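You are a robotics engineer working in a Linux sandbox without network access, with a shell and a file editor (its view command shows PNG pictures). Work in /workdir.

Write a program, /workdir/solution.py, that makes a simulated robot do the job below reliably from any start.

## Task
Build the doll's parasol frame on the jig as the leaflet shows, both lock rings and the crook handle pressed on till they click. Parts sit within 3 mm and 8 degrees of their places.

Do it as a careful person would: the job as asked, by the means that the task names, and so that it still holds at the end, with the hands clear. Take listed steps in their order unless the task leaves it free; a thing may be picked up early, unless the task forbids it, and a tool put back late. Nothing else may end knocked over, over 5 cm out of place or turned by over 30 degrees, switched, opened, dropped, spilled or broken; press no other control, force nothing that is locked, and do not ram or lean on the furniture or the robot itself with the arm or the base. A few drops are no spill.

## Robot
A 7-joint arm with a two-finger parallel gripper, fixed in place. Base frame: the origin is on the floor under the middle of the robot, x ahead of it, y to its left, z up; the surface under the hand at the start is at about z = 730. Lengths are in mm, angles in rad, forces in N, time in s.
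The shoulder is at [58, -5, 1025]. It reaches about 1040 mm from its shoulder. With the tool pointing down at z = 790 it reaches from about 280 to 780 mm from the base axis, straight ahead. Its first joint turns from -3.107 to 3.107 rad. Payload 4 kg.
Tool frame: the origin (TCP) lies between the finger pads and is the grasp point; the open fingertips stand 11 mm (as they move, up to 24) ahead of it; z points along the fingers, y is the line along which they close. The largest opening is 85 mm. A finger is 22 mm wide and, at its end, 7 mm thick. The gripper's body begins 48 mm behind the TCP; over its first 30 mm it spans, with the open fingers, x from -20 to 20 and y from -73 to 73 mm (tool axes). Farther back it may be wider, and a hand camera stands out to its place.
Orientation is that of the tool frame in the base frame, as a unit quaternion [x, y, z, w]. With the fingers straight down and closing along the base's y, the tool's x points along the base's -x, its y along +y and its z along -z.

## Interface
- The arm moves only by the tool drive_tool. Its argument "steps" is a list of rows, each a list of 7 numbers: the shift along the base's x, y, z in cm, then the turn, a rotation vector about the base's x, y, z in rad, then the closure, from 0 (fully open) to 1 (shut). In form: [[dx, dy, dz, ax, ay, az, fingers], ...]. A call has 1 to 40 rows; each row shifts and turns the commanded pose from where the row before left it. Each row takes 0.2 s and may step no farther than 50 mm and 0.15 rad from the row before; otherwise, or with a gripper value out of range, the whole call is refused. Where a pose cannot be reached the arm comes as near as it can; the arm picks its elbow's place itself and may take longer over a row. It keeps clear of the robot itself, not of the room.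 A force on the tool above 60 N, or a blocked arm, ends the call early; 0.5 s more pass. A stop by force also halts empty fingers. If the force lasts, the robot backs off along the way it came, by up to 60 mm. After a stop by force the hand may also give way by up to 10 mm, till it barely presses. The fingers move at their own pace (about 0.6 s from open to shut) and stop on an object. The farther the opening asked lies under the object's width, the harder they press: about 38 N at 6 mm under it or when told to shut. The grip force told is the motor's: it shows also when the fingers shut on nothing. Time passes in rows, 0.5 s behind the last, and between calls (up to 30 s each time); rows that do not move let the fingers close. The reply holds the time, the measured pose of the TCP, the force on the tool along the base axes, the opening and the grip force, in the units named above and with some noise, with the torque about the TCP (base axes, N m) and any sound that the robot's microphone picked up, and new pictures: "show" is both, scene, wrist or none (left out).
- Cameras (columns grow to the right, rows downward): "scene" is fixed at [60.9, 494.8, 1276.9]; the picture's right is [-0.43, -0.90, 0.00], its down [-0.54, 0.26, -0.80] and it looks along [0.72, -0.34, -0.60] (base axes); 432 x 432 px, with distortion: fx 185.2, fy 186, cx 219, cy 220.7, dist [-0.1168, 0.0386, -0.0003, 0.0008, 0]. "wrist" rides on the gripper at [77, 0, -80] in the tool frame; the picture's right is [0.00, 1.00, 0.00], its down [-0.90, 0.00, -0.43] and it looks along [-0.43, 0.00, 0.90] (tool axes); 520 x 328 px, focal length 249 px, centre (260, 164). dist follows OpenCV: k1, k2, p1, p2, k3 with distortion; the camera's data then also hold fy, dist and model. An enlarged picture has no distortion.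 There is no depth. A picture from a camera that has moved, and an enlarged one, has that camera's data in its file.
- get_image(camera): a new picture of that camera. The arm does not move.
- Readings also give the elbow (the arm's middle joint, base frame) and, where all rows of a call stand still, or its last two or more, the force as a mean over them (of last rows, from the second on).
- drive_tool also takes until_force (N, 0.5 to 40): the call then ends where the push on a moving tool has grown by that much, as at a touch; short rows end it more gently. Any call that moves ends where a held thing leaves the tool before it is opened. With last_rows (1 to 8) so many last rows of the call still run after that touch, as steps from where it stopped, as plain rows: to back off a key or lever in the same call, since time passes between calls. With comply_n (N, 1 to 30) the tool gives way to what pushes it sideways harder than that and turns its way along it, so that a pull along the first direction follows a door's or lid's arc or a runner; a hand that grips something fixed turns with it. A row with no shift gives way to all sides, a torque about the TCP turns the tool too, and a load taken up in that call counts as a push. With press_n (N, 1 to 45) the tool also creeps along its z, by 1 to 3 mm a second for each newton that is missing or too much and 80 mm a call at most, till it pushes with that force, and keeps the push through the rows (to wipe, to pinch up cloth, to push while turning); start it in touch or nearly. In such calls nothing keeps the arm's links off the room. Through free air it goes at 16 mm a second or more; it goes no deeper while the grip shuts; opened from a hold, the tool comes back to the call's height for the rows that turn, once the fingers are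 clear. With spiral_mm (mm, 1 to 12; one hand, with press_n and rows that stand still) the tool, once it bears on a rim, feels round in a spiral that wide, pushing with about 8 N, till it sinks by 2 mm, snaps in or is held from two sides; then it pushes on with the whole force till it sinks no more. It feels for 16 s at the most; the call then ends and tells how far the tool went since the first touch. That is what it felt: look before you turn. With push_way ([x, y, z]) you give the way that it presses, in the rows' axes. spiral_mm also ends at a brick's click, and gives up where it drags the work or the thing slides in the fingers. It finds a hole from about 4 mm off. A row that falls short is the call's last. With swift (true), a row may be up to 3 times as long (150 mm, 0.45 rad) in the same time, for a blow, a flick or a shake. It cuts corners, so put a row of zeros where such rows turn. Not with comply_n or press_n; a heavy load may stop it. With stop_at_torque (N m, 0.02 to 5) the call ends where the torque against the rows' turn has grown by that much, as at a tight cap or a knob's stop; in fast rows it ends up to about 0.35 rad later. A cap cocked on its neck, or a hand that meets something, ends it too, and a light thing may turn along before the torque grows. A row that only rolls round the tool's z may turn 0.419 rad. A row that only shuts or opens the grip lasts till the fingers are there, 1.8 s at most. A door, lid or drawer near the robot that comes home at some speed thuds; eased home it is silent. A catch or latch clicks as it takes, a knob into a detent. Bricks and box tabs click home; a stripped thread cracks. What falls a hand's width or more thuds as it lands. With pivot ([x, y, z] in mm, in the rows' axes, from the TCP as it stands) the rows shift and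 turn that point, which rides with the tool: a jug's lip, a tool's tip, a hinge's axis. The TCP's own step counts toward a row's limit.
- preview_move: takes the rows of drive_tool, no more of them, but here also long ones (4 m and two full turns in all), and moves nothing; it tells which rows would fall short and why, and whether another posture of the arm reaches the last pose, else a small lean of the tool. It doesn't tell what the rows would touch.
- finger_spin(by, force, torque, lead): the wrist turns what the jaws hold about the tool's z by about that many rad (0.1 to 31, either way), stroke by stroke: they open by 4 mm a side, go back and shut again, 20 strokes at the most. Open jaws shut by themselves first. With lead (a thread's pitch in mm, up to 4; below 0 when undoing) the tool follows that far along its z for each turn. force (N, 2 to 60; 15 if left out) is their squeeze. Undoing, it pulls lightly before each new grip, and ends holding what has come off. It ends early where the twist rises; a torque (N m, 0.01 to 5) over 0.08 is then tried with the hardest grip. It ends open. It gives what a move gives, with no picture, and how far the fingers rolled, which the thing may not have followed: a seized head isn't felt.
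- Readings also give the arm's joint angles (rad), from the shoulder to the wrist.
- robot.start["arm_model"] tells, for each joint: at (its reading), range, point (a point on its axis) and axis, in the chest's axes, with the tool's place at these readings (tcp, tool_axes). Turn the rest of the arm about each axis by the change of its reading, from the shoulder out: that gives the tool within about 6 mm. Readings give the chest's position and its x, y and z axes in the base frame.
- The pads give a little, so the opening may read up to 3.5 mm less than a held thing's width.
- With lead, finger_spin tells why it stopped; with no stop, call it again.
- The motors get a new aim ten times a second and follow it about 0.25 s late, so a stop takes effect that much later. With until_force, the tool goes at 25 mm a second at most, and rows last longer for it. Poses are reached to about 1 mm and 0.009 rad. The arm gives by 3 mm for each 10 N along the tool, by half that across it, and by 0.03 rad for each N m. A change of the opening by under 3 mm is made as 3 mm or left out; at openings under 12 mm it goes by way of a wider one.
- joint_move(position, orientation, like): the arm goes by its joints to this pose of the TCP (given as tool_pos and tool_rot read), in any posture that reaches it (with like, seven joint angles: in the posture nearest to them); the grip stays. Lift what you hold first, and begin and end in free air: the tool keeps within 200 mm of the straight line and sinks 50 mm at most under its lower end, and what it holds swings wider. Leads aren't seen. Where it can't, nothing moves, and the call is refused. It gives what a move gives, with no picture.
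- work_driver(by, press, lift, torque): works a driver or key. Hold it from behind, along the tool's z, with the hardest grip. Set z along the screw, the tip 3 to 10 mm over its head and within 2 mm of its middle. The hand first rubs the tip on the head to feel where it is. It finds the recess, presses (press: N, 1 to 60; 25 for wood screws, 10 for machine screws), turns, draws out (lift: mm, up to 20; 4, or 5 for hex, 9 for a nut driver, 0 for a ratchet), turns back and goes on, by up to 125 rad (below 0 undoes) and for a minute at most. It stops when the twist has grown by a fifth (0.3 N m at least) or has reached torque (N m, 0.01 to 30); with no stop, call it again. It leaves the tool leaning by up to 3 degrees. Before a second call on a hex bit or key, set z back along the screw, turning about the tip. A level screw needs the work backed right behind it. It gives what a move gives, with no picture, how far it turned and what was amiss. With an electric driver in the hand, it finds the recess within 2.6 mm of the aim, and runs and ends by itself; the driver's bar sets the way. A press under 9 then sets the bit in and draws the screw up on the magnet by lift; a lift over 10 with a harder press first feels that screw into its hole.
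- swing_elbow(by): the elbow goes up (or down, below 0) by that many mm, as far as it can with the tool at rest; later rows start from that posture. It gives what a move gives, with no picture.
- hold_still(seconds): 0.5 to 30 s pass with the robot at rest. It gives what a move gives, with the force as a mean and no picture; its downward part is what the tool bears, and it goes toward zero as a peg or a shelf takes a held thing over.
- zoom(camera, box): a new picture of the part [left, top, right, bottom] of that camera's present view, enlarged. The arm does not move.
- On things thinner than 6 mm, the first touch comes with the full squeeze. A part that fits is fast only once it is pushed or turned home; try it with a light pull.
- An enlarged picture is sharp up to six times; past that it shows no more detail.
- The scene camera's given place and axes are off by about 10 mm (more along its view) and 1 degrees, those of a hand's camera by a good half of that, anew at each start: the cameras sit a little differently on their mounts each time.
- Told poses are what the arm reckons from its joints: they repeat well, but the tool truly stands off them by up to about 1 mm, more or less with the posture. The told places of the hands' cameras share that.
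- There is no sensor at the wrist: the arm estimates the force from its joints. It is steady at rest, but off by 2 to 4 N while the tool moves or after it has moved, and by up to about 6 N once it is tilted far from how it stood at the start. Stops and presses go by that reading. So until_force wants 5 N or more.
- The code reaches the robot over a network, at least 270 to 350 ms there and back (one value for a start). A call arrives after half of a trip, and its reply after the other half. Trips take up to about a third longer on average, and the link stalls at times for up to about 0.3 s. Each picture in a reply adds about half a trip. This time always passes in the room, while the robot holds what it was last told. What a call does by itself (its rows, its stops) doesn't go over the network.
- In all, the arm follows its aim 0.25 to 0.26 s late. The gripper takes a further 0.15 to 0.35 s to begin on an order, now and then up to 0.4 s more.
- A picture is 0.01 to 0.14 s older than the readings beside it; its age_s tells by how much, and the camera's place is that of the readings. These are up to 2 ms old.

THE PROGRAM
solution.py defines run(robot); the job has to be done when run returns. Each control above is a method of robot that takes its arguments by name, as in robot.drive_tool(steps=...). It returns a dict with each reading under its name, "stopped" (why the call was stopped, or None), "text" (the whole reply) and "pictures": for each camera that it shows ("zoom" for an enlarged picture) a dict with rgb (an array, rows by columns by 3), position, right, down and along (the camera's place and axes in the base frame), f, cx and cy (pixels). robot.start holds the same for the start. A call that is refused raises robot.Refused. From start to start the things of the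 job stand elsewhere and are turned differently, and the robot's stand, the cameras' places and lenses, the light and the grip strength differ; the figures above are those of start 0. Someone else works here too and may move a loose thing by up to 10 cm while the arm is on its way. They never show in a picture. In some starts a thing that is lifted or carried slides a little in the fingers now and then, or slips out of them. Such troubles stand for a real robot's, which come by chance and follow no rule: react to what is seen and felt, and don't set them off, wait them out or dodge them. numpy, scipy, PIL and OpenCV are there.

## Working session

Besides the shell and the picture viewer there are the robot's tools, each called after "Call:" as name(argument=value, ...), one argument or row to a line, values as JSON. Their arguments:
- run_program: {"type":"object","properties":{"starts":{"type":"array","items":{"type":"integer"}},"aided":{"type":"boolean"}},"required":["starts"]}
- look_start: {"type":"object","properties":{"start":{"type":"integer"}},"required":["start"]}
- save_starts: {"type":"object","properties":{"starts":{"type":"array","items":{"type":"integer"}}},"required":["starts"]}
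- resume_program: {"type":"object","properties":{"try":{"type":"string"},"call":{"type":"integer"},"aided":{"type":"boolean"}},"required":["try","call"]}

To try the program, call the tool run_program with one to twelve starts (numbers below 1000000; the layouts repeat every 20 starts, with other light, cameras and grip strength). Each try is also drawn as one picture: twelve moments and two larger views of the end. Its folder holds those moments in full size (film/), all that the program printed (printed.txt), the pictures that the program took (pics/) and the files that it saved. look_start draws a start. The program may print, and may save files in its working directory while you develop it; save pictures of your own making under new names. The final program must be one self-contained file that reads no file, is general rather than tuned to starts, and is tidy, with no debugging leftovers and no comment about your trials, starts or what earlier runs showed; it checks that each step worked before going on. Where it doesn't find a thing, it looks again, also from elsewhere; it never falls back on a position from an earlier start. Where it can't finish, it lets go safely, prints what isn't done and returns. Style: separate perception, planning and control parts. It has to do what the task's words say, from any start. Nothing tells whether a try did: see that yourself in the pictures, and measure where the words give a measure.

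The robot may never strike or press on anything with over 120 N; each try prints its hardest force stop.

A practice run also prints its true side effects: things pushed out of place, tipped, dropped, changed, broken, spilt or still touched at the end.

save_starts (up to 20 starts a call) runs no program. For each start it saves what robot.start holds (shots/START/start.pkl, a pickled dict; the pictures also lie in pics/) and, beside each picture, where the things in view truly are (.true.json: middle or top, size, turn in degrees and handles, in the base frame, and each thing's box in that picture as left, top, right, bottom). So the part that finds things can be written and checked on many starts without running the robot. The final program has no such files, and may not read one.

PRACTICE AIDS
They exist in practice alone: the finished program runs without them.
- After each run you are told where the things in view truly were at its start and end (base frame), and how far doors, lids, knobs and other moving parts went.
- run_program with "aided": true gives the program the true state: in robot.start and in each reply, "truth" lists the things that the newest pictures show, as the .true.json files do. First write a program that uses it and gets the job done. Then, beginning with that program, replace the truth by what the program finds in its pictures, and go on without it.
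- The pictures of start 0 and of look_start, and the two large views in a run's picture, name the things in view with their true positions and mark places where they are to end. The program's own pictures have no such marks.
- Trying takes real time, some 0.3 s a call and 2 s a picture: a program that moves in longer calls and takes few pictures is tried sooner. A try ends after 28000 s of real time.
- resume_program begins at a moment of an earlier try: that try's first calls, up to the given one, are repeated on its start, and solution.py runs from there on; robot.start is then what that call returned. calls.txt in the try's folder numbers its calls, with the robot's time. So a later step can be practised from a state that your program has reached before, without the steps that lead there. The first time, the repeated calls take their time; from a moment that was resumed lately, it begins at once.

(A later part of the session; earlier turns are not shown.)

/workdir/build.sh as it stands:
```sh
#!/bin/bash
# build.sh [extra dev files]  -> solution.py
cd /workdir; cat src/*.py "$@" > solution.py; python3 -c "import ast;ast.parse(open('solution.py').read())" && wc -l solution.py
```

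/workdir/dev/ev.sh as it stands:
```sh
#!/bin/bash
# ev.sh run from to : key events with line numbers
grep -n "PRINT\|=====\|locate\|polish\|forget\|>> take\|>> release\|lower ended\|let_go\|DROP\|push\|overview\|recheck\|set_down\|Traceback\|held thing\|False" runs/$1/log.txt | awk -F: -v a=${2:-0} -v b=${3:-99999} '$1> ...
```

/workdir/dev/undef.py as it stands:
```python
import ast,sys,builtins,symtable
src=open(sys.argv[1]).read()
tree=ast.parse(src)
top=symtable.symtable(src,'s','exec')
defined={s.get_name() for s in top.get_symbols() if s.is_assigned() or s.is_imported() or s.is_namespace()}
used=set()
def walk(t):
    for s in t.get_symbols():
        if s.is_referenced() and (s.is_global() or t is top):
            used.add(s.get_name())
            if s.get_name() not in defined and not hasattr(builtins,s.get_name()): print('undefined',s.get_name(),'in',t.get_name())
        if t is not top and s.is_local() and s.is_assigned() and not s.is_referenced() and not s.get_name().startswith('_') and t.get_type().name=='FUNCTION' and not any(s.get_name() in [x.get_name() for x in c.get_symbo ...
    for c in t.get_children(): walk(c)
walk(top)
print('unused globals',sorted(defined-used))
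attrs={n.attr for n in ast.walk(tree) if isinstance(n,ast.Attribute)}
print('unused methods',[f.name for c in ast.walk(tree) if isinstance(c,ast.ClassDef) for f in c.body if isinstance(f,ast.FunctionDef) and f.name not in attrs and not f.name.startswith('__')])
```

Call:
run_program(
  starts=[269,249,9],
  aided=true,
)

```text
start 269: the program ran to its end; ended at 879 s after 389 calls; force stops 0; side effects: none; picture: runs/065_start269/film.png
truly, at the start (base frame, mm): short black notch middle [442.0, -73.0, 754.0], turned -90.0 degrees; yellow stop sleeve middle [582.0, -73.0, 753.0], turned -90.0 degrees; tall green runner middle [442.0, -236.0, 752.0], turned 33.0 degrees; gold tip cup middle [373.0, -148.0, 736.0], turned 105.0 degrees; red collar middle [652.0, -73.0, 751.0], turned -90.0 degrees; long bamboo rib middle [598.0, 589.0, 760.0], turned 3.0 degrees; long bamboo rib middle [600.0, 555.0, 760.0], turned 3.0 degrees; long bamboo rib middle [601.0, 521.0, 760.0], turned 3.0 degrees; long bamboo rib middle [603.0, 487.0, 760.0], turned 3.0 degrees; long bamboo rib middle [604.0, 453.0, 760.0], turned 3.0 degrees; long bamboo rib middle [606.0, 419.0, 760.0], turned 3.0 degrees; white lock ring middle [512.0, -73.0, 752.0], turned -90.0 degrees; white lock ring middle [512.0, -157.0, 752.0], turned -90.0 degrees; crook handle middle [652.0, -165.0, 774.0], turned -90.0 degrees; hub board middle [547.0, -115.0, 743.0], turned -90.0 degrees; blue frame jig middle [552.0, 170.0, 830.0], turned -90.0 degrees
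truly, at the end (base frame, mm): short black notch middle [552.0, 170.0, 776.0], turned -30.0 degrees; tall green runner middle [552.0, 171.0, 832.0], turned 90.0 degrees; gold tip cup middle [552.0, 171.0, 896.0], turned 148.0 degrees; red collar middle [552.0, 171.0, 908.0], turned -58.0 degrees; long bamboo rib middle [475.0, 126.0, 778.0], turned -150.0 degrees; red stretcher middle [508.0, 146.0, 801.0], turned -150.0 degrees; long bamboo rib middle [475.0, 215.0, 778.0], turned 151.0 degrees; red stretcher middle [508.0, 196.0, 801.0], turned 151.0 degrees; long bamboo rib middle [551.0, 258.0, 778.0], turned 90.0 degrees; red stretcher middle [552.0, 221.0, 801.0], turned 90.0 degrees; long bamboo rib middle [629.0, 215.0, 778.0], turned 30.0 degrees; red stretcher middle [595.0, 196.0, 801.0], turned 30.0 degrees; long bamboo rib middle [629.0, 126.0, 778.0], turned -30.0 degrees; red stretcher middle [596.0, 146.0, 801.0], turned -30.0 degrees; long bamboo rib middle [553.0, 81.0, 778.0], turned -90.0 degrees; white lock ring middle [552.0, 170.0, 783.0], turned -89.0 degrees
The frame is built.

start 249: the program ran to its end; ended at 869 s after 390 calls; force stops 0; side effects: none; picture: runs/065_start249/film.png
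truly, at the start (base frame, mm): short black notch middle [442.0, -73.0, 754.0], turned -90.0 degrees; yellow stop sleeve middle [582.0, -73.0, 753.0], turned -90.0 degrees; tall green runner middle [442.0, -236.0, 752.0], turned 33.0 degrees; gold tip cup middle [373.0, -148.0, 736.0], turned 105.0 degrees; red collar middle [652.0, -73.0, 751.0], turned -90.0 degrees; long bamboo rib middle [598.0, 589.0, 760.0], turned 3.0 degrees; red stretcher middle [459.0, 583.0, 755.0], turned 3.0 degrees; long bamboo rib middle [600.0, 555.0, 760.0], turned 3.0 degrees; red stretcher middle [461.0, 549.0, 755.0], turned 3.0 degrees; long bamboo rib middle [601.0, 521.0, 760.0], turned 3.0 degrees; red stretcher middle [462.0, 515.0, 755.0], turned 3.0 degrees; long bamboo rib middle [603.0, 487.0, 760.0], turned 3.0 degrees; red stretcher middle [464.0, 481.0, 755.0], turned 3.0 degrees; long bamboo rib middle [604.0, 453.0, 760.0], turned 3.0 degrees; red stretcher middle [466.0, 447.0, 755.0], turned 3.0 degrees; long bamboo rib middle [606.0, 419.0, 760.0], turned 3.0 degrees
truly, at the end (base frame, mm): tall green runner middle [552.0, 170.0, 832.0], turned 90.0 degrees; gold tip cup middle [553.0, 170.0, 896.0], turned 169.0 degrees; red collar middle [552.0, 170.0, 908.0], turned -75.0 degrees; long bamboo rib middle [475.0, 127.0, 778.0], turned -150.0 degrees; red stretcher middle [508.0, 145.0, 801.0], turned -150.0 degrees; long bamboo rib middle [475.0, 214.0, 778.0], turned 150.0 degrees; red stretcher middle [508.0, 195.0, 801.0], turned 150.0 degrees; long bamboo rib middle [552.0, 259.0, 778.0], turned 90.0 degrees; red stretcher middle [552.0, 221.0, 801.0], turned 90.0 degrees; long bamboo rib middle [629.0, 215.0, 778.0], turned 30.0 degrees; red stretcher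 middle [596.0, 195.0, 801.0], turned 31.0 degrees; long bamboo rib middle [629.0, 126.0, 778.0], turned -30.0 degrees; red stretcher middle [596.0, 145.0, 801.0], turned -29.0 degrees; long bamboo rib middle [552.0, 81.0, 778.0], turned -90.0 degrees; red stretcher middle [553.0, 120.0, 801.0], turned -90.0 degrees; white lock ring middle [552.0, 170.0, 783.0], turned -60.0 degrees
The frame is built.

start 9: the program ran to its end; ended at 1315 s after 554 calls; force stops 0; side effects: none; picture: runs/065_start9/film.png
truly, at the start (base frame, mm): short black notch middle [442.0, -73.0, 754.0], turned -90.0 degrees; yellow stop sleeve middle [582.0, -73.0, 753.0], turned -90.0 degrees; tall green runner middle [442.0, -236.0, 752.0], turned 33.0 degrees; gold tip cup middle [373.0, -148.0, 736.0], turned 105.0 degrees; long bamboo rib middle [598.0, 589.0, 760.0], turned 3.0 degrees; red stretcher middle [459.0, 583.0, 755.0], turned 3.0 degrees; long bamboo rib middle [600.0, 555.0, 760.0], turned 3.0 degrees; red stretcher middle [461.0, 549.0, 755.0], turned 3.0 degrees; long bamboo rib middle [601.0, 521.0, 760.0], turned 3.0 degrees; red stretcher middle [462.0, 515.0, 755.0], turned 3.0 degrees; long bamboo rib middle [603.0, 487.0, 760.0], turned 3.0 degrees; red stretcher middle [464.0, 481.0, 755.0], turned 3.0 degrees; long bamboo rib middle [604.0, 453.0, 760.0], turned 3.0 degrees; red stretcher middle [466.0, 447.0, 755.0], turned 3.0 degrees; long bamboo rib middle [606.0, 419.0, 760.0], turned 3.0 degrees; red stretcher middle [467.0, 413.0, 755.0], turned 3.0 degrees
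truly, at the end (base frame, mm): tall green runner middle [552.0, 170.0, 832.0], turned 91.0 degrees; gold tip cup middle [553.0, 170.0, 896.0], turned -148.0 degrees; red collar middle [552.0, 170.0, 908.0], turned -49.0 degrees; long bamboo rib middle [475.0, 125.0, 778.0], turned -150.0 degrees; red stretcher middle [509.0, 145.0, 801.0], turned -150.0 degrees; long bamboo rib middle [477.0, 214.0, 778.0], turned 150.0 degrees; red stretcher middle [509.0, 196.0, 801.0], turned 151.0 degrees; long bamboo rib middle [552.0, 258.0, 778.0], turned 90.0 degrees; red stretcher middle [552.0, 220.0, 801.0], turned 91.0 degrees; long bamboo rib middle [629.0, 215.0, 778.0], turned 30.0 degrees; red stretcher middle [596.0, 195.0, 801.0], turned 31.0 degrees; long bamboo rib middle [629.0, 126.0, 778.0], turned -30.0 degrees; red stretcher middle [596.0, 144.0, 801.0], turned -30.0 degrees; long bamboo rib middle [552.0, 82.0, 778.0], turned -90.0 degrees; white lock ring middle [553.0, 170.0, 783.0], turned -67.0 degrees; white lock ring middle [552.0, 170.0, 829.0], turned -73.0 degrees
stopped in row 6: the held thing left the tool; the commande
the rib doesn't sit in the fingers as it should
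stopped in row 7: the held thing left the tool; the commande
stopped in row 10: the held thing left the tool; the command
The frame is built.
```

```bash
cd /workdir && grep -n -A12 '>> set_down' runs/065_start269/log.txt | cut -c1-200 | head -60; echo ----; W=150 dev/ev.sh 065_start9 | grep -n -i -E 'left the tool|mishap|set_down|find_again|doesn' | head -30
```

```text
231:>> set_down 
232-  #146 336.1s drive_tool9 up-1  pos [566.9 418.8 800.4] F [-1.3 -0.1 -0.5] w 4.8  
233-  pic42 #147 zoom 1.2 view-aim [ 0.28 -0.19  0.72] q [ 1.35  1.03  0.88  1.55 -0.71  0.46 -0.31]
234-  best follow_in_hand rib 0.86 d [-0.4  -0.48 -1.5   0.02  0.88  0.19] | 0.85 0.85 0.86 0.84 0.84
235-fit31 sight rib 0.84 d [-0.42 -0.52 -0.44  0.08  0.11  0.17] jig 0.80 d [-0.45  0.03 -0.33  0.    0.    0.  ]
236-    in hand off grip [-0.42 -0.52 -0.44  0.08  0.11  0.17]
237-  #148 338.2s drive_tool2 up0  pos [566.6 419.  800.2] F [-1.2 -0.8  0.2] w 4.8  
238-  #149 341.1s drive_tool10 up-5 {'until_force': 8.0} pos [567.5 419.4 774.7] F [-0.2 -0.6  2.4] w 4.8  
239-<< lower ended -0.5 False
240->> release at [532. 417. 756.] up [0. 0. 1.] tool z [ 0.53  0.02 -0.85]
241-  #150 342.3s drive_tool2 up2  pos [567.2 419.4 775.2] F [-0.3 -0.2 -0.2] w 4.8  
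242-  #151 343.7s drive_tool1 up0  pos [567.2 419.1 775.3] F [-0.2 -0.4  0. ] w 16.8  
243-  #152 345.5s drive_tool5 up38  pos [566.9 419.7 813.8] F [-1.  0. -3.] w 16.8  
----
30:203: #129 298.9s drive_tool6 up38 pos [617.3 555.8 816.3] F [-0.1 2.5 -0.2] w 0.0 stopped in row 6: the held thing left the tool 
31:205:PRINT the arm stopped on its way: stopped in row 6: the held thing left the tool; the commanded pose is now the measured one
37:245:set_down 
42:273:PRINT the rib doesn't sit in the fingers as it should
47:309: #190 468.5s drive_tool40 up67 pos [549.5 -297.8 860.5] F [-0.3 0.4 2.1] w 0.0 stopped in row 7: the held thing left the tool heard: thud
48:311:PRINT the arm stopped on its way: stopped in row 7: the held thing left the tool; the commanded pose is now the measured one
56:357:set_down 
67:415:set_down 
75:482: #288 702.5s drive_tool31 up161 pos [467 22 860.2] F [0.4 0.4 1.7] w 38.8 stopped in row 10: the held thing left the tool heard: thud
76:484:PRINT the arm stopped on its way: stopped in row 10: the held thing left the tool; the commanded pose is now the measured one
89:603: #348 870.6s drive_tool5 up19 pos [556.9 162.2 813.2] F [-2.2 0.4 1.3] w 28.1 stopped in row 5: the held thing left the tool 
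```

View /workdir/runs/065_start9/film.png

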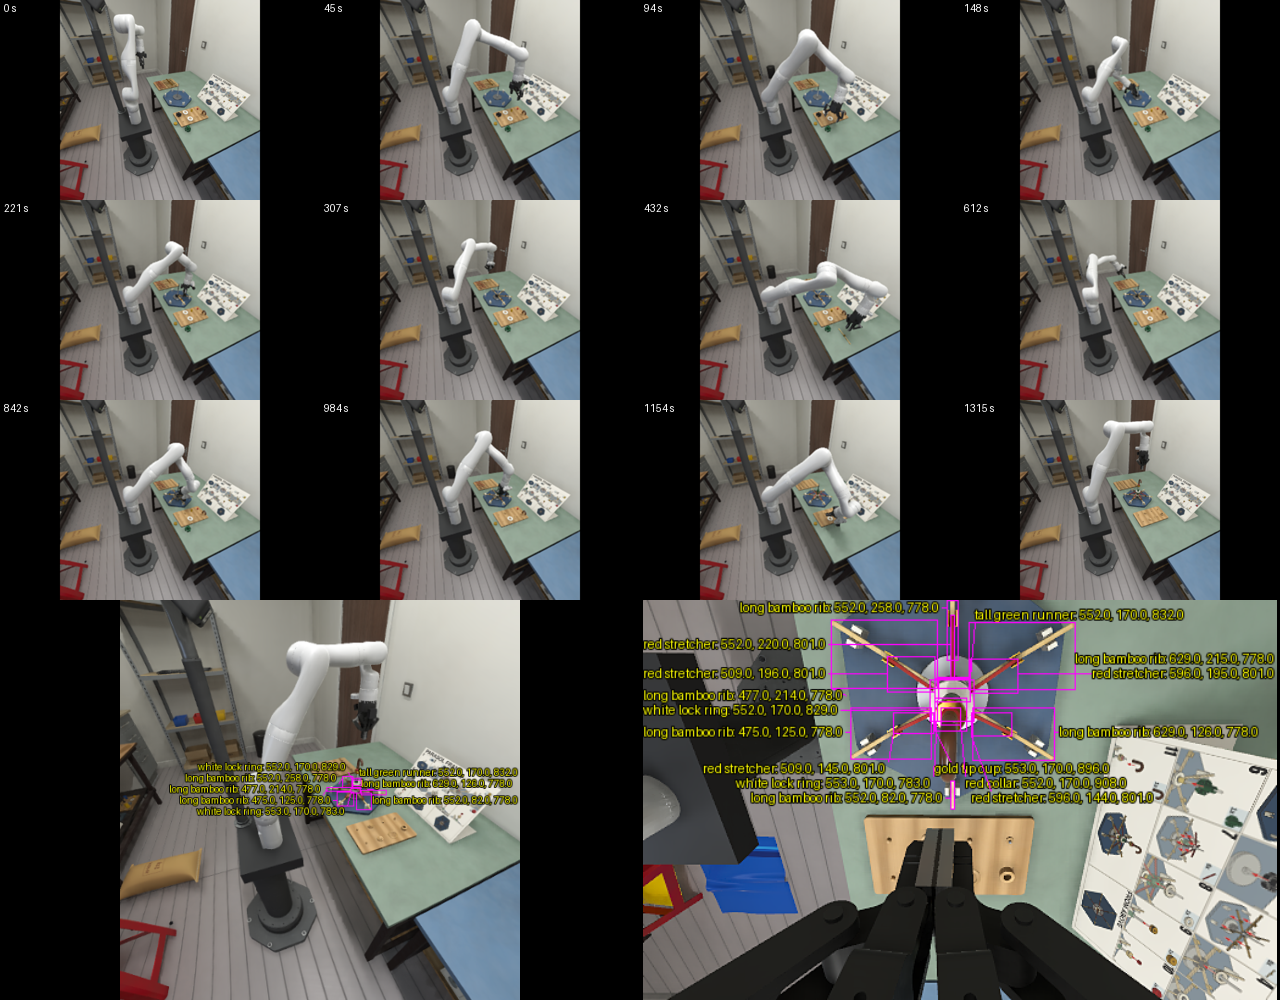

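```bash
cd /workdir && ./build.sh && python3 dev/undef.py solution.py | grep -v "unused local"; awk 'length>120' solution.py; cp solution.py dev/solution_066.py; grep -n -i -E 'truth|open\(|pickle|imwrite|dlog|start [0-9]|trial|debug' solution.py | head; grep -n 'print(' solution.py
```

```text
2893 solution.py
unused globals ['run']
unused methods []
1048:    def footprint(self, points, grown=0.0):
1063:            inside = stencil.footprint(patch)
1064:            around = stencil.footprint(patch, 20) & ~inside & ~stencil.footprint(whole)
1076:        return cv2.erode(self.footprint(self.places[np.isin(labels, large)]) if len(large) else bare, np.ones((3, 3)))
1922:        bare &= ~chart.footprint(apply(body.pose, body.shape.corners))
2867:                print(f"Setback: {reason}")
2891:        print(f"Stopped: {reason}")
2893:    print("Not done: " + ", ".join(step.kind.name for step in builder.left) if builder.left else "The frame is built.")
```

Call:
run_program(
  starts=[272,273,274,275,276,277,278],
  aided=false,
)

```text
start 272: the program ran to its end; ended at 881 s after 391 calls; force stops 0; side effects: none; picture: runs/066_start272/film.png
truly, at the start (base frame, mm): short black notch middle [532.0, 121.0, 742.0], turned -63.0 degrees; yellow stop sleeve middle [532.0, 350.0, 753.0], turned -43.0 degrees; tall green runner middle [606.0, 193.0, 752.0], turned -112.0 degrees; gold tip cup middle [588.0, 333.0, 748.0], turned 99.0 degrees; red collar middle [580.0, 402.0, 751.0], turned -43.0 degrees; long bamboo rib middle [75.0, 807.0, 760.0], turned 46.0 degrees; long bamboo rib middle [100.0, 783.0, 760.0], turned 46.0 degrees; long bamboo rib middle [124.0, 760.0, 760.0], turned 46.0 degrees; long bamboo rib middle [149.0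, 736.0, 760.0], turned 46.0 degrees; long bamboo rib middle [173.0, 713.0, 760.0], turned 46.0 degrees; long bamboo rib middle [198.0, 689.0, 760.0], turned 46.0 degrees; white lock ring middle [485.0, 299.0, 752.0], turned -43.0 degrees; white lock ring middle [547.0, 242.0, 752.0], turned -43.0 degrees; crook handle middle [647.0, 340.0, 774.0], turned -43.0 degrees; blue frame jig middle [341.0, 511.0, 830.0], turned -45.0 degrees; hub board middle [540.0, 296.0, 743.0], turned -43.0 degrees
truly, at the end (base frame, mm): tall green runner middle [341.0, 511.0, 832.0], turned -45.0 degrees; gold tip cup middle [341.0, 510.0, 896.0], turned 128.0 degrees; red collar middle [341.0, 511.0, 908.0], turned -30.0 degrees; long bamboo rib middle [318.0, 425.0, 778.0], turned -105.0 degrees; red stretcher middle [327.0, 462.0, 801.0], turned -105.0 degrees; long bamboo rib middle [255.0, 487.0, 778.0], turned -165.0 degrees; red stretcher middle [292.0, 497.0, 801.0], turned -165.0 degrees; long bamboo rib middle [278.0, 574.0, 778.0], turned 135.0 degrees; red stretcher middle [306.0, 547.0, 801.0], turned 135.0 degrees; long bamboo rib middle [364.0, 595.0, 778.0], turned 75.0 degrees; red stretcher middle [355.0, 559.0, 801.0], turned 75.0 degrees; long bamboo rib middle [427.0, 534.0, 778.0], turned 15.0 degrees; red stretcher middle [390.0, 524.0, 801.0], turned 15.0 degrees; long bamboo rib middle [404.0, 448.0, 778.0], turned -45.0 degrees; white lock ring middle [341.0, 511.0, 783.0], turned -30.0 degrees; white lock ring middle [341.0, 511.0, 829.0], turned -14.0 degrees
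The frame is built.

start 273: the program ran to its end; ended at 802 s after 365 calls; force stops 0; side effects: none; picture: runs/066_start273/film.png
truly, at the start (base frame, mm): short black notch middle [442.0, -73.0, 754.0], turned -90.0 degrees; yellow stop sleeve middle [582.0, -73.0, 753.0], turned -90.0 degrees; tall green runner middle [555.0, -233.0, 752.0], turned -32.0 degrees; gold tip cup middle [675.0, -247.0, 736.0], turned -117.0 degrees; red collar middle [652.0, -73.0, 751.0], turned -90.0 degrees; long bamboo rib middle [587.0, 560.0, 760.0], turned -4.0 degrees; long bamboo rib middle [584.0, 527.0, 760.0], turned -4.0 degrees; long bamboo rib middle [582.0, 493.0, 760.0], turned -4.0 degrees; red stretcher middle [443.0, 503.0, 755.0], turned -4.0 degrees; long bamboo rib middle [579.0, 459.0, 760.0], turned -4.0 degrees; red stretcher middle [441.0, 469.0, 755.0], turned -4.0 degrees; long bamboo rib middle [577.0, 425.0, 760.0], turned -4.0 degrees; red stretcher middle [438.0, 435.0, 755.0], turned -4.0 degrees; long bamboo rib middle [574.0, 391.0, 760.0], turned -4.0 degrees; red stretcher middle [436.0, 401.0, 755.0], turned -4.0 degrees; white lock ring middle [512.0, -73.0, 752.0], turned -90.0 degrees
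truly, at the end (base frame, mm): short black notch middle [552.0, 170.0, 776.0], turned -90.0 degrees; tall green runner middle [552.0, 170.0, 832.0], turned 30.0 degrees; gold tip cup middle [552.0, 170.0, 896.0], turned -92.0 degrees; red collar middle [552.0, 170.0, 908.0], turned -76.0 degrees; long bamboo rib middle [475.0, 125.0, 778.0], turned -150.0 degrees; red stretcher middle [508.0, 145.0, 801.0], turned -150.0 degrees; long bamboo rib middle [476.0, 215.0, 778.0], turned 150.0 degrees; red stretcher middle [508.0, 195.0, 801.0], turned 149.0 degrees; long bamboo rib middle [552.0, 259.0, 778.0], turned 90.0 degrees; red stretcher middle [552.0, 220.0, 801.0], turned 90.0 degrees; long bamboo rib middle [628.0, 215.0, 778.0], turned 30.0 degrees; red stretcher middle [596.0, 196.0, 801.0], turned 30.0 degrees; long bamboo rib middle [629.0, 125.0, 778.0], turned -30.0 degrees; red stretcher middle [596.0, 145.0, 801.0], turned -30.0 degrees; long bamboo rib middle [552.0, 82.0, 778.0], turned -90.0 degrees; white lock ring middle [552.0, 170.0, 783.0], turned -60.0 degrees
The frame is built.

start 274: the program ran to its end; ended at 820 s after 366 calls; force stops 0; side effects: none; picture: runs/066_start274/film.png
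truly, at the start (base frame, mm): short black notch middle [461.0, -241.0, 742.0], turned 30.0 degrees; yellow stop sleeve middle [532.0, -73.0, 753.0], turned -90.0 degrees; tall green runner middle [596.0, -242.0, 752.0], turned 163.0 degrees; gold tip cup middle [367.0, -176.0, 748.0], turned -142.0 degrees; red collar middle [602.0, -73.0, 751.0], turned -90.0 degrees; long bamboo rib middle [559.0, 596.0, 760.0], turned 9.0 degrees; red stretcher middle [422.0, 573.0, 755.0], turned 9.0 degrees; long bamboo rib middle [565.0, 563.0, 760.0], turned 9.0 degrees; red stretcher middle [428.0, 540.0, 755.0], turned 9.0 degrees; long bamboo rib middle [570.0, 529.0, 760.0], turned 9.0 degrees; red stretcher middle [433.0, 506.0, 755.0], turned 9.0 degrees; long bamboo rib middle [576.0, 495.0, 760.0], turned 9.0 degrees; red stretcher middle [439.0, 473.0, 755.0], turned 9.0 degrees; long bamboo rib middle [581.0, 462.0, 760.0], turned 9.0 degrees; red stretcher middle [445.0, 439.0, 755.0], turned 9.0 degrees; long bamboo rib middle [587.0, 428.0, 760.0], turned 9.0 degrees
truly, at the end (base frame, mm): short black notch middle [502.0, 170.0, 776.0], turned 31.0 degrees; tall green runner middle [502.0, 170.0, 832.0], turned -150.0 degrees; gold tip cup middle [502.0, 170.0, 896.0], turned -42.0 degrees; red collar middle [502.0, 170.0, 908.0], turned -60.0 degrees; long bamboo rib middle [425.0, 126.0, 778.0], turned -150.0 degrees; red stretcher middle [458.0, 145.0, 801.0], turned -150.0 degrees; long bamboo rib middle [426.0, 215.0, 778.0], turned 150.0 degrees; red stretcher middle [458.0, 196.0, 801.0], turned 150.0 degrees; long bamboo rib middle [502.0, 258.0, 778.0], turned 90.0 degrees; red stretcher middle [502.0, 221.0, 801.0], turned 90.0 degrees;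 long bamboo rib middle [579.0, 215.0, 778.0], turned 31.0 degrees; red stretcher middle [546.0, 195.0, 801.0], turned 30.0 degrees; long bamboo rib middle [580.0, 125.0, 778.0], turned -30.0 degrees; red stretcher middle [546.0, 145.0, 801.0], turned -30.0 degrees; long bamboo rib middle [502.0, 81.0, 778.0], turned -90.0 degrees; white lock ring middle [502.0, 170.0, 783.0], turned -90.0 degrees
The frame is built.

start 275: the program ran to its end; ended at 871 s after 380 calls; force stops 0; side effects: none; picture: runs/066_start275/film.png
truly, at the start (base frame, mm): short black notch middle [435.0, 190.0, 754.0], turned -45.0 degrees; yellow stop sleeve middle [534.0, 289.0, 753.0], turned -45.0 degrees; tall green runner middle [726.0, 250.0, 752.0], turned 38.0 degrees; gold tip cup middle [573.0, 72.0, 736.0], turned 130.0 degrees; red collar middle [583.0, 339.0, 751.0], turned -45.0 degrees; long bamboo rib middle [90.0, 775.0, 760.0], turned 40.0 degrees; red stretcher middle [-17.0, 686.0, 755.0], turned 40.0 degrees; long bamboo rib middle [112.0, 749.0, 760.0], turned 40.0 degrees; red stretcher middle [5.0, 660.0, 755.0], turned 40.0 degrees; long bamboo rib middle [134.0, 723.0, 760.0], turned 40.0 degrees; red stretcher middle [27.0, 634.0, 755.0], turned 40.0 degrees; long bamboo rib middle [155.0, 696.0, 760.0], turned 40.0 degrees; red stretcher middle [48.0, 608.0, 755.0], turned 40.0 degrees; long bamboo rib middle [177.0, 670.0, 760.0], turned 40.0 degrees; red stretcher middle [70.0, 582.0, 755.0], turned 40.0 degrees; long bamboo rib middle [199.0, 644.0, 760.0], turned 40.0 degrees
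truly, at the end (base frame, mm): tall green runner middle [341.0, 440.0, 832.0], turned 15.0 degrees; gold tip cup middle [341.0, 440.0, 896.0], turned -127.0 degrees; red collar middle [341.0, 440.0, 908.0], turned -13.0 degrees; long bamboo rib middle [319.0, 354.0, 778.0], turned -105.0 degrees; red stretcher middle [329.0, 391.0, 801.0], turned -104.0 degrees; long bamboo rib middle [256.0, 417.0, 778.0], turned -165.0 degrees; red stretcher middle [292.0, 426.0, 801.0], turned -165.0 degrees; long bamboo rib middle [277.0, 503.0, 778.0], turned 135.0 degrees; red stretcher middle [305.0, 476.0, 801.0], turned 134.0 degrees; long bamboo rib middle [364.0, 526.0, 778.0], turned 75.0 degrees; red stretcher middle [354.0, 489.0, 801.0], turned 75.0 degrees; long bamboo rib middle [427.0, 464.0, 778.0], turned 15.0 degrees; red stretcher middle [389.0, 453.0, 801.0], turned 15.0 degrees; long bamboo rib middle [404.0, 377.0, 778.0], turned -45.0 degrees; red stretcher middle [377.0, 405.0, 801.0], turned -45.0 degrees; white lock ring middle [341.0, 440.0, 783.0], turned -30.0 degrees
The frame is built.

start 276: the program ran to its end; ended at 1137 s after 489 calls; force stops 0; side effects: none; picture: runs/066_start276/film.png
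truly, at the start (base frame, mm): short black notch middle [435.0, 261.0, 754.0], turned -45.0 degrees; yellow stop sleeve middle [534.0, 360.0, 753.0], turned -45.0 degrees; tall green runner middle [639.0, 255.0, 758.0], turned -136.0 degrees; gold tip cup middle [390.0, 196.0, 736.0], turned 145.0 degrees; red collar middle [583.0, 409.0, 751.0], turned -45.0 degrees; long bamboo rib middle [99.0, 825.0, 760.0], turned 35.0 degrees; red stretcher middle [-14.0, 745.0, 755.0], turned 35.0 degrees; long bamboo rib middle [119.0, 797.0, 760.0], turned 35.0 degrees; red stretcher middle [5.0, 717.0, 755.0], turned 35.0 degrees; long bamboo rib middle [138.0, 769.0, 760.0], turned 35.0 degrees; red stretcher middle [25.0, 689.0, 755.0], turned 35.0 degrees; long bamboo rib middle [158.0, 741.0, 760.0], turned 35.0 degrees; red stretcher middle [44.0, 662.0, 755.0], turned 35.0 degrees; long bamboo rib middle [177.0, 713.0, 760.0], turned 35.0 degrees; red stretcher middle [63.0, 634.0, 755.0], turned 35.0 degrees; long bamboo rib middle [197.0, 685.0, 760.0], turned 35.0 degrees
truly, at the end (base frame, mm): short black notch middle [341.0, 511.0, 776.0], turned -45.0 degrees; tall green runner middle [341.0, 511.0, 832.0], turned -105.0 degrees; gold tip cup middle [340.0, 511.0, 896.0], turned 147.0 degrees; red collar middle [341.0, 511.0, 908.0], turned -30.0 degrees; long bamboo rib middle [317.0, 425.0, 778.0], turned -105.0 degrees; red stretcher middle [327.0, 462.0, 801.0], turned -105.0 degrees; long bamboo rib middle [255.0, 487.0, 778.0], turned -165.0 degrees; red stretcher middle [292.0, 497.0, 801.0], turned -165.0 degrees; long bamboo rib middle [279.0, 573.0, 778.0], turned 135.0 degrees; red stretcher middle [305.0, 546.0, 801.0], turned 135.0 degrees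; long bamboo rib middle [364.0, 597.0, 778.0], turned 75.0 degrees; red stretcher middle [354.0, 559.0, 801.0], turned 75.0 degrees; long bamboo rib middle [427.0, 534.0, 778.0], turned 15.0 degrees; red stretcher middle [390.0, 524.0, 801.0], turned 15.0 degrees; long bamboo rib middle [404.0, 448.0, 778.0], turned -45.0 degrees; red stretcher middle [377.0, 475.0, 801.0], turned -45.0 degrees
Setback: the arm stopped on its way: stopped in row 5: the held thing left the tool; the commanded pose is now the measured one
Setback: the arm stopped on its way: stopped in row 5: the held thing left the tool; the commanded pose is now the measured one
Setback: the arm stopped on its way: stopped in row 10: the held thing left the tool; the commanded pose is now the measured one
Setback: the tip cup isn't where it was
The frame is built.

start 277: the program ran to its end; ended at 892 s after 391 calls; force stops 0; side effects: none; picture: runs/066_start277/film.png
truly, at the start (base frame, mm): short black notch middle [609.0, 128.0, 742.0], turned -138.0 degrees; yellow stop sleeve middle [534.0, 289.0, 753.0], turned -45.0 degrees; tall green runner middle [494.0, 57.0, 759.0], turned 112.0 degrees; gold tip cup middle [593.0, 271.0, 748.0], turned 122.0 degrees; red collar middle [583.0, 339.0, 751.0], turned -45.0 degrees; long bamboo rib middle [89.0, 760.0, 760.0], turned 35.0 degrees; red stretcher middle [-24.0, 680.0, 755.0], turned 35.0 degrees; long bamboo rib middle [108.0, 733.0, 760.0], turned 35.0 degrees; red stretcher middle [-5.0, 652.0, 755.0], turned 35.0 degrees; long bamboo rib middle [128.0, 705.0, 760.0], turned 35.0 degrees; red stretcher middle [15.0, 625.0, 755.0], turned 35.0 degrees; long bamboo rib middle [148.0, 677.0, 760.0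], turned 35.0 degrees; red stretcher middle [35.0, 597.0, 755.0], turned 35.0 degrees; long bamboo rib middle [167.0, 649.0, 760.0], turned 35.0 degrees; red stretcher middle [54.0, 569.0, 755.0], turned 35.0 degrees; long bamboo rib middle [187.0, 622.0, 760.0], turned 35.0 degrees
truly, at the end (base frame, mm): tall green runner middle [341.0, 440.0, 832.0], turned 135.0 degrees; gold tip cup middle [341.0, 440.0, 896.0], turned 172.0 degrees; red collar middle [341.0, 440.0, 908.0], turned -31.0 degrees; long bamboo rib middle [318.0, 355.0, 778.0], turned -105.0 degrees; red stretcher middle [328.0, 392.0, 801.0], turned -105.0 degrees; long bamboo rib middle [255.0, 418.0, 778.0], turned -165.0 degrees; red stretcher middle [292.0, 428.0, 801.0], turned -165.0 degrees; long bamboo rib middle [278.0, 503.0, 778.0], turned 135.0 degrees; red stretcher middle [306.0, 476.0, 801.0], turned 135.0 degrees; long bamboo rib middle [363.0, 525.0, 778.0], turned 75.0 degrees; red stretcher middle [354.0, 489.0, 801.0], turned 75.0 degrees; long bamboo rib middle [426.0, 463.0, 778.0], turned 15.0 degrees; red stretcher middle [390.0, 453.0, 801.0], turned 15.0 degrees; long bamboo rib middle [404.0, 378.0, 778.0], turned -45.0 degrees; red stretcher middle [377.0, 405.0, 801.0], turned -45.0 degrees; white lock ring middle [341.0, 440.0, 783.0], turned -30.0 degrees
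The frame is built.

start 278: the program ran to its end; ended at 933 s after 407 calls; force stops 0; side effects: none; picture: runs/066_start278/film.png
truly, at the start (base frame, mm): short black notch middle [492.0, -73.0, 754.0], turned -90.0 degrees; yellow stop sleeve middle [632.0, -73.0, 753.0], turned -90.0 degrees; tall green runner middle [429.0, -160.0, 758.0], turned 47.0 degrees; gold tip cup middle [529.0, -276.0, 736.0], turned -96.0 degrees; red collar middle [702.0, -73.0, 751.0], turned -90.0 degrees; long bamboo rib middle [615.0, 585.0, 760.0], turned 2.0 degrees; long bamboo rib middle [616.0, 551.0, 760.0], turned 2.0 degrees; long bamboo rib middle [618.0, 517.0, 760.0], turned 2.0 degrees; long bamboo rib middle [619.0, 483.0, 760.0], turned 2.0 degrees; long bamboo rib middle [620.0, 449.0, 760.0], turned 2.0 degrees; long bamboo rib middle [621.0, 415.0, 760.0], turned 2.0 degrees; white lock ring middle [562.0, -73.0, 752.0], turned -90.0 degrees; white lock ring middle [562.0, -157.0, 752.0], turned -90.0 degrees; crook handle middle [702.0, -165.0, 774.0], turned -90.0 degrees; hub board middle [597.0, -115.0, 743.0], turned -90.0 degrees
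truly, at the end (base frame, mm): short black notch middle [602.0, 170.0, 776.0], turned -27.0 degrees; tall green runner middle [602.0, 170.0, 832.0], turned -29.0 degrees; gold tip cup middle [602.0, 171.0, 896.0], turned -13.0 degrees; red collar middle [602.0, 170.0, 908.0], turned -77.0 degrees; long bamboo rib middle [525.0, 126.0, 778.0], turned -150.0 degrees; red stretcher middle [558.0, 145.0, 801.0], turned -150.0 degrees; long bamboo rib middle [526.0, 214.0, 778.0], turned 149.0 degrees; red stretcher middle [558.0, 195.0, 801.0], turned 150.0 degrees; long bamboo rib middle [602.0, 258.0, 778.0], turned 90.0 degrees; red stretcher middle [602.0, 221.0, 801.0], turned 90.0 degrees; long bamboo rib middle [679.0, 215.0, 778.0], turned 30.0 degrees; red stretcher middle [646.0, 196.0, 801.0], turned 30.0 degrees; long bamboo rib middle [679.0, 126.0, 778.0], turned -30.0 degrees; red stretcher middle [646.0, 145.0, 801.0], turned -30.0 degrees; long bamboo rib middle [603.0, 82.0, 778.0], turned -90.0 degrees; red stretcher middle [603.0, 120.0, 801.0], turned -90.0 degrees
The frame is built.
```

Call:
run_program(
  starts=[279,280,281,282,283,284,285],
  aided=false,
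)

```text
start 279: the program ran to its end; ended at 916 s after 392 calls; force stops 0; side effects: none; picture: runs/067_start279/film.png
truly, at the start (base frame, mm): short black notch middle [407.0, -197.0, 742.0], turned 103.0 degrees; yellow stop sleeve middle [582.0, -23.0, 753.0], turned -90.0 degrees; tall green runner middle [718.0, -61.0, 752.0], turned 25.0 degrees; gold tip cup middle [610.0, -190.0, 736.0], turned -172.0 degrees; red collar middle [652.0, -23.0, 751.0], turned -90.0 degrees; long bamboo rib middle [596.0, 610.0, 760.0], turned 5.0 degrees; red stretcher middle [458.0, 597.0, 755.0], turned 5.0 degrees; long bamboo rib middle [599.0, 576.0, 760.0], turned 5.0 degrees; red stretcher middle [461.0, 563.0, 755.0], turned 5.0 degrees; long bamboo rib middle [603.0, 543.0, 760.0], turned 5.0 degrees; red stretcher middle [464.0, 529.0, 755.0], turned 5.0 degrees; long bamboo rib middle [606.0, 509.0, 760.0], turned 5.0 degrees; red stretcher middle [468.0, 496.0, 755.0], turned 5.0 degrees; long bamboo rib middle [609.0, 475.0, 760.0], turned 5.0 degrees; red stretcher middle [471.0, 462.0, 755.0], turned 5.0 degrees; long bamboo rib middle [612.0, 441.0, 760.0], turned 5.0 degrees
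truly, at the end (base frame, mm): short black notch middle [552.0, 220.0, 776.0], turned 90.0 degrees; tall green runner middle [552.0, 220.0, 832.0], turned 31.0 degrees; gold tip cup middle [552.0, 221.0, 896.0], turned -127.0 degrees; red collar middle [552.0, 220.0, 908.0], turned -44.0 degrees; long bamboo rib middle [475.0, 176.0, 778.0], turned -150.0 degrees; red stretcher middle [508.0, 195.0, 801.0], turned -151.0 degrees; long bamboo rib middle [475.0, 264.0, 778.0], turned 150.0 degrees; red stretcher middle [508.0, 245.0, 801.0], turned 150.0 degrees; long bamboo rib middle [552.0, 309.0, 778.0], turned 90.0 degrees; red stretcher middle [552.0, 271.0, 801.0], turned 90.0 degrees; long bamboo rib middle [628.0, 264.0, 778.0], turned 30.0 degrees; red stretcher middle [596.0, 245.0, 801.0], turned 30.0 degrees; long bamboo rib middle [629.0, 176.0, 778.0], turned -30.0 degrees; red stretcher middle [596.0, 195.0, 801.0], turned -30.0 degrees; long bamboo rib middle [553.0, 131.0, 778.0], turned -90.0 degrees; red stretcher middle [553.0, 170.0, 801.0], turned -90.0 degrees
The frame is built.

start 280: the program ran to its end; ended at 900 s after 395 calls; force stops 0; side effects: none; picture: runs/067_start280/film.png
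truly, at the start (base frame, mm): short black notch middle [712.0, -259.0, 748.0], turned -159.0 degrees; yellow stop sleeve middle [582.0, -123.0, 753.0], turned -90.0 degrees; tall green runner middle [414.0, -267.0, 759.0], turned 167.0 degrees; gold tip cup middle [734.0, -183.0, 736.0], turned 130.0 degrees; red collar middle [652.0, -123.0, 751.0], turned -90.0 degrees; long bamboo rib middle [571.0, 515.0, 760.0], turned 5.0 degrees; red stretcher middle [433.0, 502.0, 755.0], turned 5.0 degrees; long bamboo rib middle [574.0, 481.0, 760.0], turned 5.0 degrees; red stretcher middle [436.0, 468.0, 755.0], turned 5.0 degrees; long bamboo rib middle [577.0, 447.0, 760.0], turned 5.0 degrees; red stretcher middle [439.0, 434.0, 755.0], turned 5.0 degrees; long bamboo rib middle [581.0, 413.0, 760.0], turned 5.0 degrees; red stretcher middle [442.0, 400.0, 755.0], turned 5.0 degrees; long bamboo rib middle [584.0, 379.0, 760.0], turned 5.0 degrees; red stretcher middle [446.0, 366.0, 755.0], turned 5.0 degrees; long bamboo rib middle [587.0, 346.0, 760.0], turned 5.0 degrees
truly, at the end (base frame, mm): short black notch middle [552.0, 120.0, 776.0], turned -150.0 degrees; tall green runner middle [552.0, 120.0, 832.0], turned -150.0 degrees; gold tip cup middle [552.0, 120.0, 896.0], turned -162.0 degrees; red collar middle [552.0, 120.0, 908.0], turned -74.0 degrees; long bamboo rib middle [475.0, 76.0, 778.0], turned -150.0 degrees; red stretcher middle [508.0, 95.0, 801.0], turned -150.0 degrees; long bamboo rib middle [475.0, 165.0, 778.0], turned 150.0 degrees; red stretcher middle [508.0, 145.0, 801.0], turned 150.0 degrees; long bamboo rib middle [552.0, 209.0, 778.0], turned 90.0 degrees; red stretcher middle [552.0, 171.0, 801.0], turned 90.0 degrees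; long bamboo rib middle [628.0, 165.0, 778.0], turned 30.0 degrees; red stretcher middle [596.0, 145.0, 801.0], turned 30.0 degrees; long bamboo rib middle [630.0, 76.0, 778.0], turned -30.0 degrees; red stretcher middle [596.0, 95.0, 801.0], turned -30.0 degrees; long bamboo rib middle [552.0, 32.0, 778.0], turned -90.0 degrees; white lock ring middle [552.0, 120.0, 783.0], turned -90.0 degrees
Setback: the arm stopped on its way: stopped in row 4: the held thing left the tool; the commanded pose is now the measured one
The frame is built.

start 281: the program ran to its end; ended at 970 s after 404 calls; force stops 0; side effects: none; picture: runs/067_start281/film.png
truly, at the start (base frame, mm): short black notch middle [504.0, 154.0, 754.0], turned -61.0 degrees; yellow stop sleeve middle [603.0, 286.0, 753.0], turned -48.0 degrees; tall green runner middle [685.0, 149.0, 752.0], turned -98.0 degrees; gold tip cup middle [799.0, 213.0, 736.0], turned -89.0 degrees; red collar middle [655.0, 333.0, 751.0], turned -48.0 degrees; long bamboo rib middle [244.0, 656.0, 760.0], turned 45.0 degrees; long bamboo rib middle [269.0, 632.0, 760.0], turned 45.0 degrees; white lock ring middle [551.0, 239.0, 752.0], turned -48.0 degrees; white lock ring middle [608.0, 177.0, 752.0], turned -48.0 degrees; crook handle middle [717.0, 266.0, 774.0], turned -48.0 degrees; hub board middle [605.0, 232.0, 743.0], turned -48.0 degrees; blue frame jig middle [412.0, 440.0, 830.0], turned -45.0 degrees
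truly, at the end (base frame, mm): short black notch middle [412.0, 440.0, 776.0], turned -45.0 degrees; tall green runner middle [411.0, 440.0, 832.0], turned -45.0 degrees; gold tip cup middle [411.0, 440.0, 896.0], turned -30.0 degrees; red collar middle [411.0, 440.0, 908.0], turned -44.0 degrees; long bamboo rib middle [389.0, 354.0, 778.0], turned -105.0 degrees; red stretcher middle [398.0, 392.0, 801.0], turned -104.0 degrees; long bamboo rib middle [327.0, 417.0, 778.0], turned -165.0 degrees; red stretcher middle [363.0, 426.0, 801.0], turned -165.0 degrees; long bamboo rib middle [349.0, 503.0, 778.0], turned 135.0 degrees; red stretcher middle [376.0, 476.0, 801.0], turned 135.0 degrees; long bamboo rib middle [434.0, 526.0, 778.0], turned 75.0 degrees; red stretcher middle [425.0, 489.0, 801.0], turned 75.0 degrees; long bamboo rib middle [497.0, 463.0, 778.0], turned 15.0 degrees; red stretcher middle [460.0, 453.0, 801.0], turned 15.0 degrees; long bamboo rib middle [475.0, 377.0, 778.0], turned -45.0 degrees; white lock ring middle [412.0, 440.0, 783.0], turned -47.0 degrees
Setback: the arm stopped on its way: stopped in row 27: the held thing left the tool; the commanded pose is now the measured one
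The frame is built.

start 282: the program ran to its end; ended at 919 s after 394 calls; force stops 0; side effects: none; picture: runs/067_start282/film.png
truly, at the start (base frame, mm): short black notch middle [369.0, -107.0, 748.0], turned 100.0 degrees; yellow stop sleeve middle [573.0, -79.0, 753.0], turned -86.0 degrees; tall green runner middle [434.0, -202.0, 764.0], turned -154.0 degrees; gold tip cup middle [737.0, -212.0, 736.0], turned 20.0 degrees; red collar middle [643.0, -74.0, 751.0], turned -86.0 degrees; long bamboo rib middle [625.0, 576.0, 760.0], turned -1.0 degrees; red stretcher middle [487.0, 577.0, 755.0], turned -1.0 degrees; long bamboo rib middle [625.0, 542.0, 760.0], turned -1.0 degrees; red stretcher middle [486.0, 543.0, 755.0], turned -1.0 degrees; long bamboo rib middle [625.0, 508.0, 760.0], turned -1.0 degrees; red stretcher middle [486.0, 509.0, 755.0], turned -1.0 degrees; long bamboo rib middle [624.0, 474.0, 760.0], turned -1.0 degrees; red stretcher middle [486.0, 475.0, 755.0], turned -1.0 degrees; long bamboo rib middle [624.0, 440.0, 760.0], turned -1.0 degrees; red stretcher middle [485.0, 441.0, 755.0], turned -1.0 degrees; long bamboo rib middle [624.0, 406.0, 760.0], turned -1.0 degrees
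truly, at the end (base frame, mm): tall green runner middle [552.0, 170.0, 832.0], turned -150.0 degrees; gold tip cup middle [552.0, 170.0, 896.0], turned 81.0 degrees; red collar middle [552.0, 170.0, 908.0], turned -46.0 degrees; long bamboo rib middle [475.0, 126.0, 778.0], turned -150.0 degrees; red stretcher middle [509.0, 145.0, 801.0], turned -150.0 degrees; long bamboo rib middle [476.0, 215.0, 778.0], turned 150.0 degrees; red stretcher middle [509.0, 196.0, 801.0], turned 150.0 degrees; long bamboo rib middle [552.0, 259.0, 778.0], turned 90.0 degrees; red stretcher middle [552.0, 221.0, 801.0], turned 90.0 degrees; long bamboo rib middle [629.0, 214.0, 778.0], turned 30.0 degrees; red stretcher middle [596.0, 196.0, 801.0], turned 30.0 degrees; long bamboo rib middle [628.0, 127.0, 778.0], turned -30.0 degrees; red stretcher middle [596.0, 145.0, 801.0], turned -30.0 degrees; long bamboo rib middle [553.0, 81.0, 778.0], turned -90.0 degrees; white lock ring middle [552.0, 170.0, 783.0], turned -89.0 degrees; white lock ring middle [552.0, 170.0, 829.0], turned -60.0 degrees
Setback: the arm stopped on its way: stopped in row 7: the held thing left the tool; the commanded pose is now the measured one
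The frame is built.

start 283: the program ran to its end; ended at 897 s after 400 calls; force stops 0; side effects: none; picture: runs/067_start283/film.png
truly, at the start (base frame, mm): short black notch middle [477.0, 194.0, 754.0], turned 41.0 degrees; yellow stop sleeve middle [569.0, 325.0, 753.0], turned -45.0 degrees; tall green runner middle [588.0, 104.0, 752.0], turned 78.0 degrees; long bamboo rib middle [118.0, 793.0, 760.0], turned 55.0 degrees; red stretcher middle [39.0, 679.0, 755.0], turned 55.0 degrees; long bamboo rib middle [146.0, 773.0, 760.0], turned 55.0 degrees; red stretcher middle [67.0, 659.0, 755.0], turned 55.0 degrees; long bamboo rib middle [174.0, 754.0, 760.0], turned 55.0 degrees; red stretcher middle [95.0, 640.0, 755.0], turned 55.0 degrees; long bamboo rib middle [202.0, 734.0, 760.0], turned 55.0 degrees; red stretcher middle [123.0, 621.0, 755.0], turned 55.0 degrees; long bamboo rib middle [230.0, 715.0, 760.0], turned 55.0 degrees; red stretcher middle [151.0, 601.0, 755.0], turned 55.0 degrees; long bamboo rib middle [258.0, 695.0, 760.0], turned 55.0 degrees; red stretcher middle [178.0, 582.0, 755.0], turned 55.0 degrees; white lock ring middle [520.0, 275.0, 752.0], turned -45.0 degrees
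truly, at the end (base frame, mm): tall green runner middle [377.0, 476.0, 832.0], turned 134.0 degrees; gold tip cup middle [377.0, 475.0, 896.0], turned 5.0 degrees; red collar middle [376.0, 476.0, 908.0], turned -31.0 degrees; long bamboo rib middle [354.0, 389.0, 778.0], turned -105.0 degrees; red stretcher middle [363.0, 427.0, 801.0], turned -104.0 degrees; long bamboo rib middle [292.0, 453.0, 778.0], turned -165.0 degrees; red stretcher middle [328.0, 463.0, 801.0], turned -164.0 degrees; long bamboo rib middle [314.0, 538.0, 778.0], turned 135.0 degrees; red stretcher middle [341.0, 511.0, 801.0], turned 136.0 degrees; long bamboo rib middle [399.0, 560.0, 778.0], turned 75.0 degrees; red stretcher middle [389.0, 524.0, 801.0], turned 75.0 degrees; long bamboo rib middle [463.0, 498.0, 778.0], turned 15.0 degrees; red stretcher middle [425.0, 488.0, 801.0], turned 15.0 degrees; long bamboo rib middle [440.0, 412.0, 778.0], turned -45.0 degrees; white lock ring middle [377.0, 475.0, 783.0], turned -15.0 degrees; white lock ring middle [377.0, 476.0, 829.0], turned -1.0 degrees
Setback: the arm stopped on its way: stopped in row 5: the held thing left the tool; the commanded pose is now the measured one
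The frame is built.

start 284: the program ran to its end; ended at 824 s after 363 calls; force stops 0; side effects: none; picture: runs/067_start284/film.png
truly, at the start (base frame, mm): short black notch middle [379.0, 105.0, 751.0], turned -1.0 degrees; yellow stop sleeve middle [499.0, 254.0, 753.0], turned -45.0 degrees; tall green runner middle [453.0, 26.0, 759.0], turned 12.0 degrees; gold tip cup middle [576.0, 49.0, 736.0], turned 81.0 degrees; red collar middle [548.0, 303.0, 751.0], turned -45.0 degrees; long bamboo rib middle [46.0, 734.0, 760.0], turned 56.0 degrees; long bamboo rib middle [75.0, 715.0, 760.0], turned 56.0 degrees; red stretcher middle [-3.0, 600.0, 755.0], turned 56.0 degrees; long bamboo rib middle [103.0, 696.0, 760.0], turned 56.0 degrees; red stretcher middle [25.0, 581.0, 755.0], turned 56.0 degrees; long bamboo rib middle [131.0, 677.0, 760.0], turned 56.0 degrees; red stretcher middle [53.0, 562.0, 755.0], turned 56.0 degrees; long bamboo rib middle [159.0, 658.0, 760.0], turned 56.0 degrees; red stretcher middle [81.0, 543.0, 755.0], turned 56.0 degrees; long bamboo rib middle [187.0, 639.0, 760.0], turned 56.0 degrees; red stretcher middle [109.0, 524.0, 755.0], turned 56.0 degrees
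truly, at the end (base frame, mm): short black notch middle [305.0, 404.0, 776.0], turned 75.0 degrees; tall green runner middle [306.0, 405.0, 832.0], turned 75.0 degrees; gold tip cup middle [305.0, 404.0, 896.0], turned -175.0 degrees; red collar middle [305.0, 405.0, 908.0], turned 1.0 degrees; long bamboo rib middle [282.0, 318.0, 778.0], turned -105.0 degrees; red stretcher middle [291.0, 355.0, 801.0], turned -105.0 degrees; long bamboo rib middle [219.0, 381.0, 778.0], turned -165.0 degrees; red stretcher middle [257.0, 392.0, 801.0], turned -165.0 degrees; long bamboo rib middle [241.0, 468.0, 778.0], turned 135.0 degrees; red stretcher middle [269.0, 440.0, 801.0], turned 135.0 degrees; long bamboo rib middle [328.0, 489.0, 778.0], turned 75.0 degrees; red stretcher middle [319.0, 454.0, 801.0], turned 75.0 degrees; long bamboo rib middle [391.0, 427.0, 778.0], turned 15.0 degrees; red stretcher middle [355.0, 417.0, 801.0], turned 15.0 degrees; long bamboo rib middle [368.0, 342.0, 778.0], turned -45.0 degrees; white lock ring middle [305.0, 404.0, 783.0], turned 15.0 degrees
The frame is built.

start 285: the program ran to its end; ended at 876 s after 391 calls; force stops 0; side effects: none; picture: runs/067_start285/film.png
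truly, at the start (base frame, mm): short black notch middle [457.0, -82.0, 754.0], turned -89.0 degrees; yellow stop sleeve middle [597.0, -80.0, 753.0], turned -89.0 degrees; tall green runner middle [394.0, -216.0, 752.0], turned 57.0 degrees; gold tip cup middle [624.0, -271.0, 736.0], turned 33.0 degrees; long bamboo rib middle [573.0, 589.0, 760.0], turned 13.0 degrees; red stretcher middle [438.0, 557.0, 755.0], turned 13.0 degrees; long bamboo rib middle [581.0, 556.0, 760.0], turned 13.0 degrees; red stretcher middle [445.0, 524.0, 755.0], turned 13.0 degrees; long bamboo rib middle [588.0, 523.0, 760.0], turned 13.0 degrees; red stretcher middle [453.0, 491.0, 755.0], turned 13.0 degrees; long bamboo rib middle [596.0, 490.0, 760.0], turned 13.0 degrees; red stretcher middle [461.0, 458.0, 755.0], turned 13.0 degrees; long bamboo rib middle [604.0, 456.0, 760.0], turned 13.0 degrees; red stretcher middle [468.0, 425.0, 755.0], turned 13.0 degrees; long bamboo rib middle [611.0, 423.0, 760.0], turned 13.0 degrees; red stretcher middle [476.0, 392.0, 755.0], turned 13.0 degrees
truly, at the end (base frame, mm): tall green runner middle [552.0, 170.0, 832.0], turned 90.0 degrees; gold tip cup middle [552.0, 170.0, 896.0], turned 119.0 degrees; red collar middle [552.0, 171.0, 908.0], turned -61.0 degrees; long bamboo rib middle [477.0, 127.0, 778.0], turned -150.0 degrees; red stretcher middle [508.0, 146.0, 801.0], turned -150.0 degrees; long bamboo rib middle [477.0, 215.0, 778.0], turned 150.0 degrees; red stretcher middle [509.0, 196.0, 801.0], turned 150.0 degrees; long bamboo rib middle [552.0, 258.0, 778.0], turned 90.0 degrees; red stretcher middle [552.0, 221.0, 801.0], turned 90.0 degrees; long bamboo rib middle [630.0, 215.0, 778.0], turned 30.0 degrees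; red stretcher middle [596.0, 196.0, 801.0], turned 29.0 degrees; long bamboo rib middle [629.0, 125.0, 778.0], turned -30.0 degrees; red stretcher middle [597.0, 145.0, 801.0], turned -30.0 degrees; long bamboo rib middle [552.0, 82.0, 778.0], turned -90.0 degrees; white lock ring middle [552.0, 170.0, 783.0], turned -75.0 degrees; white lock ring middle [552.0, 170.0, 829.0], turned -108.0 degrees
Setback: the arm stopped on its way: stopped in row 28: the held thing left the tool; the commanded pose is now the measured one
The frame is built.
```

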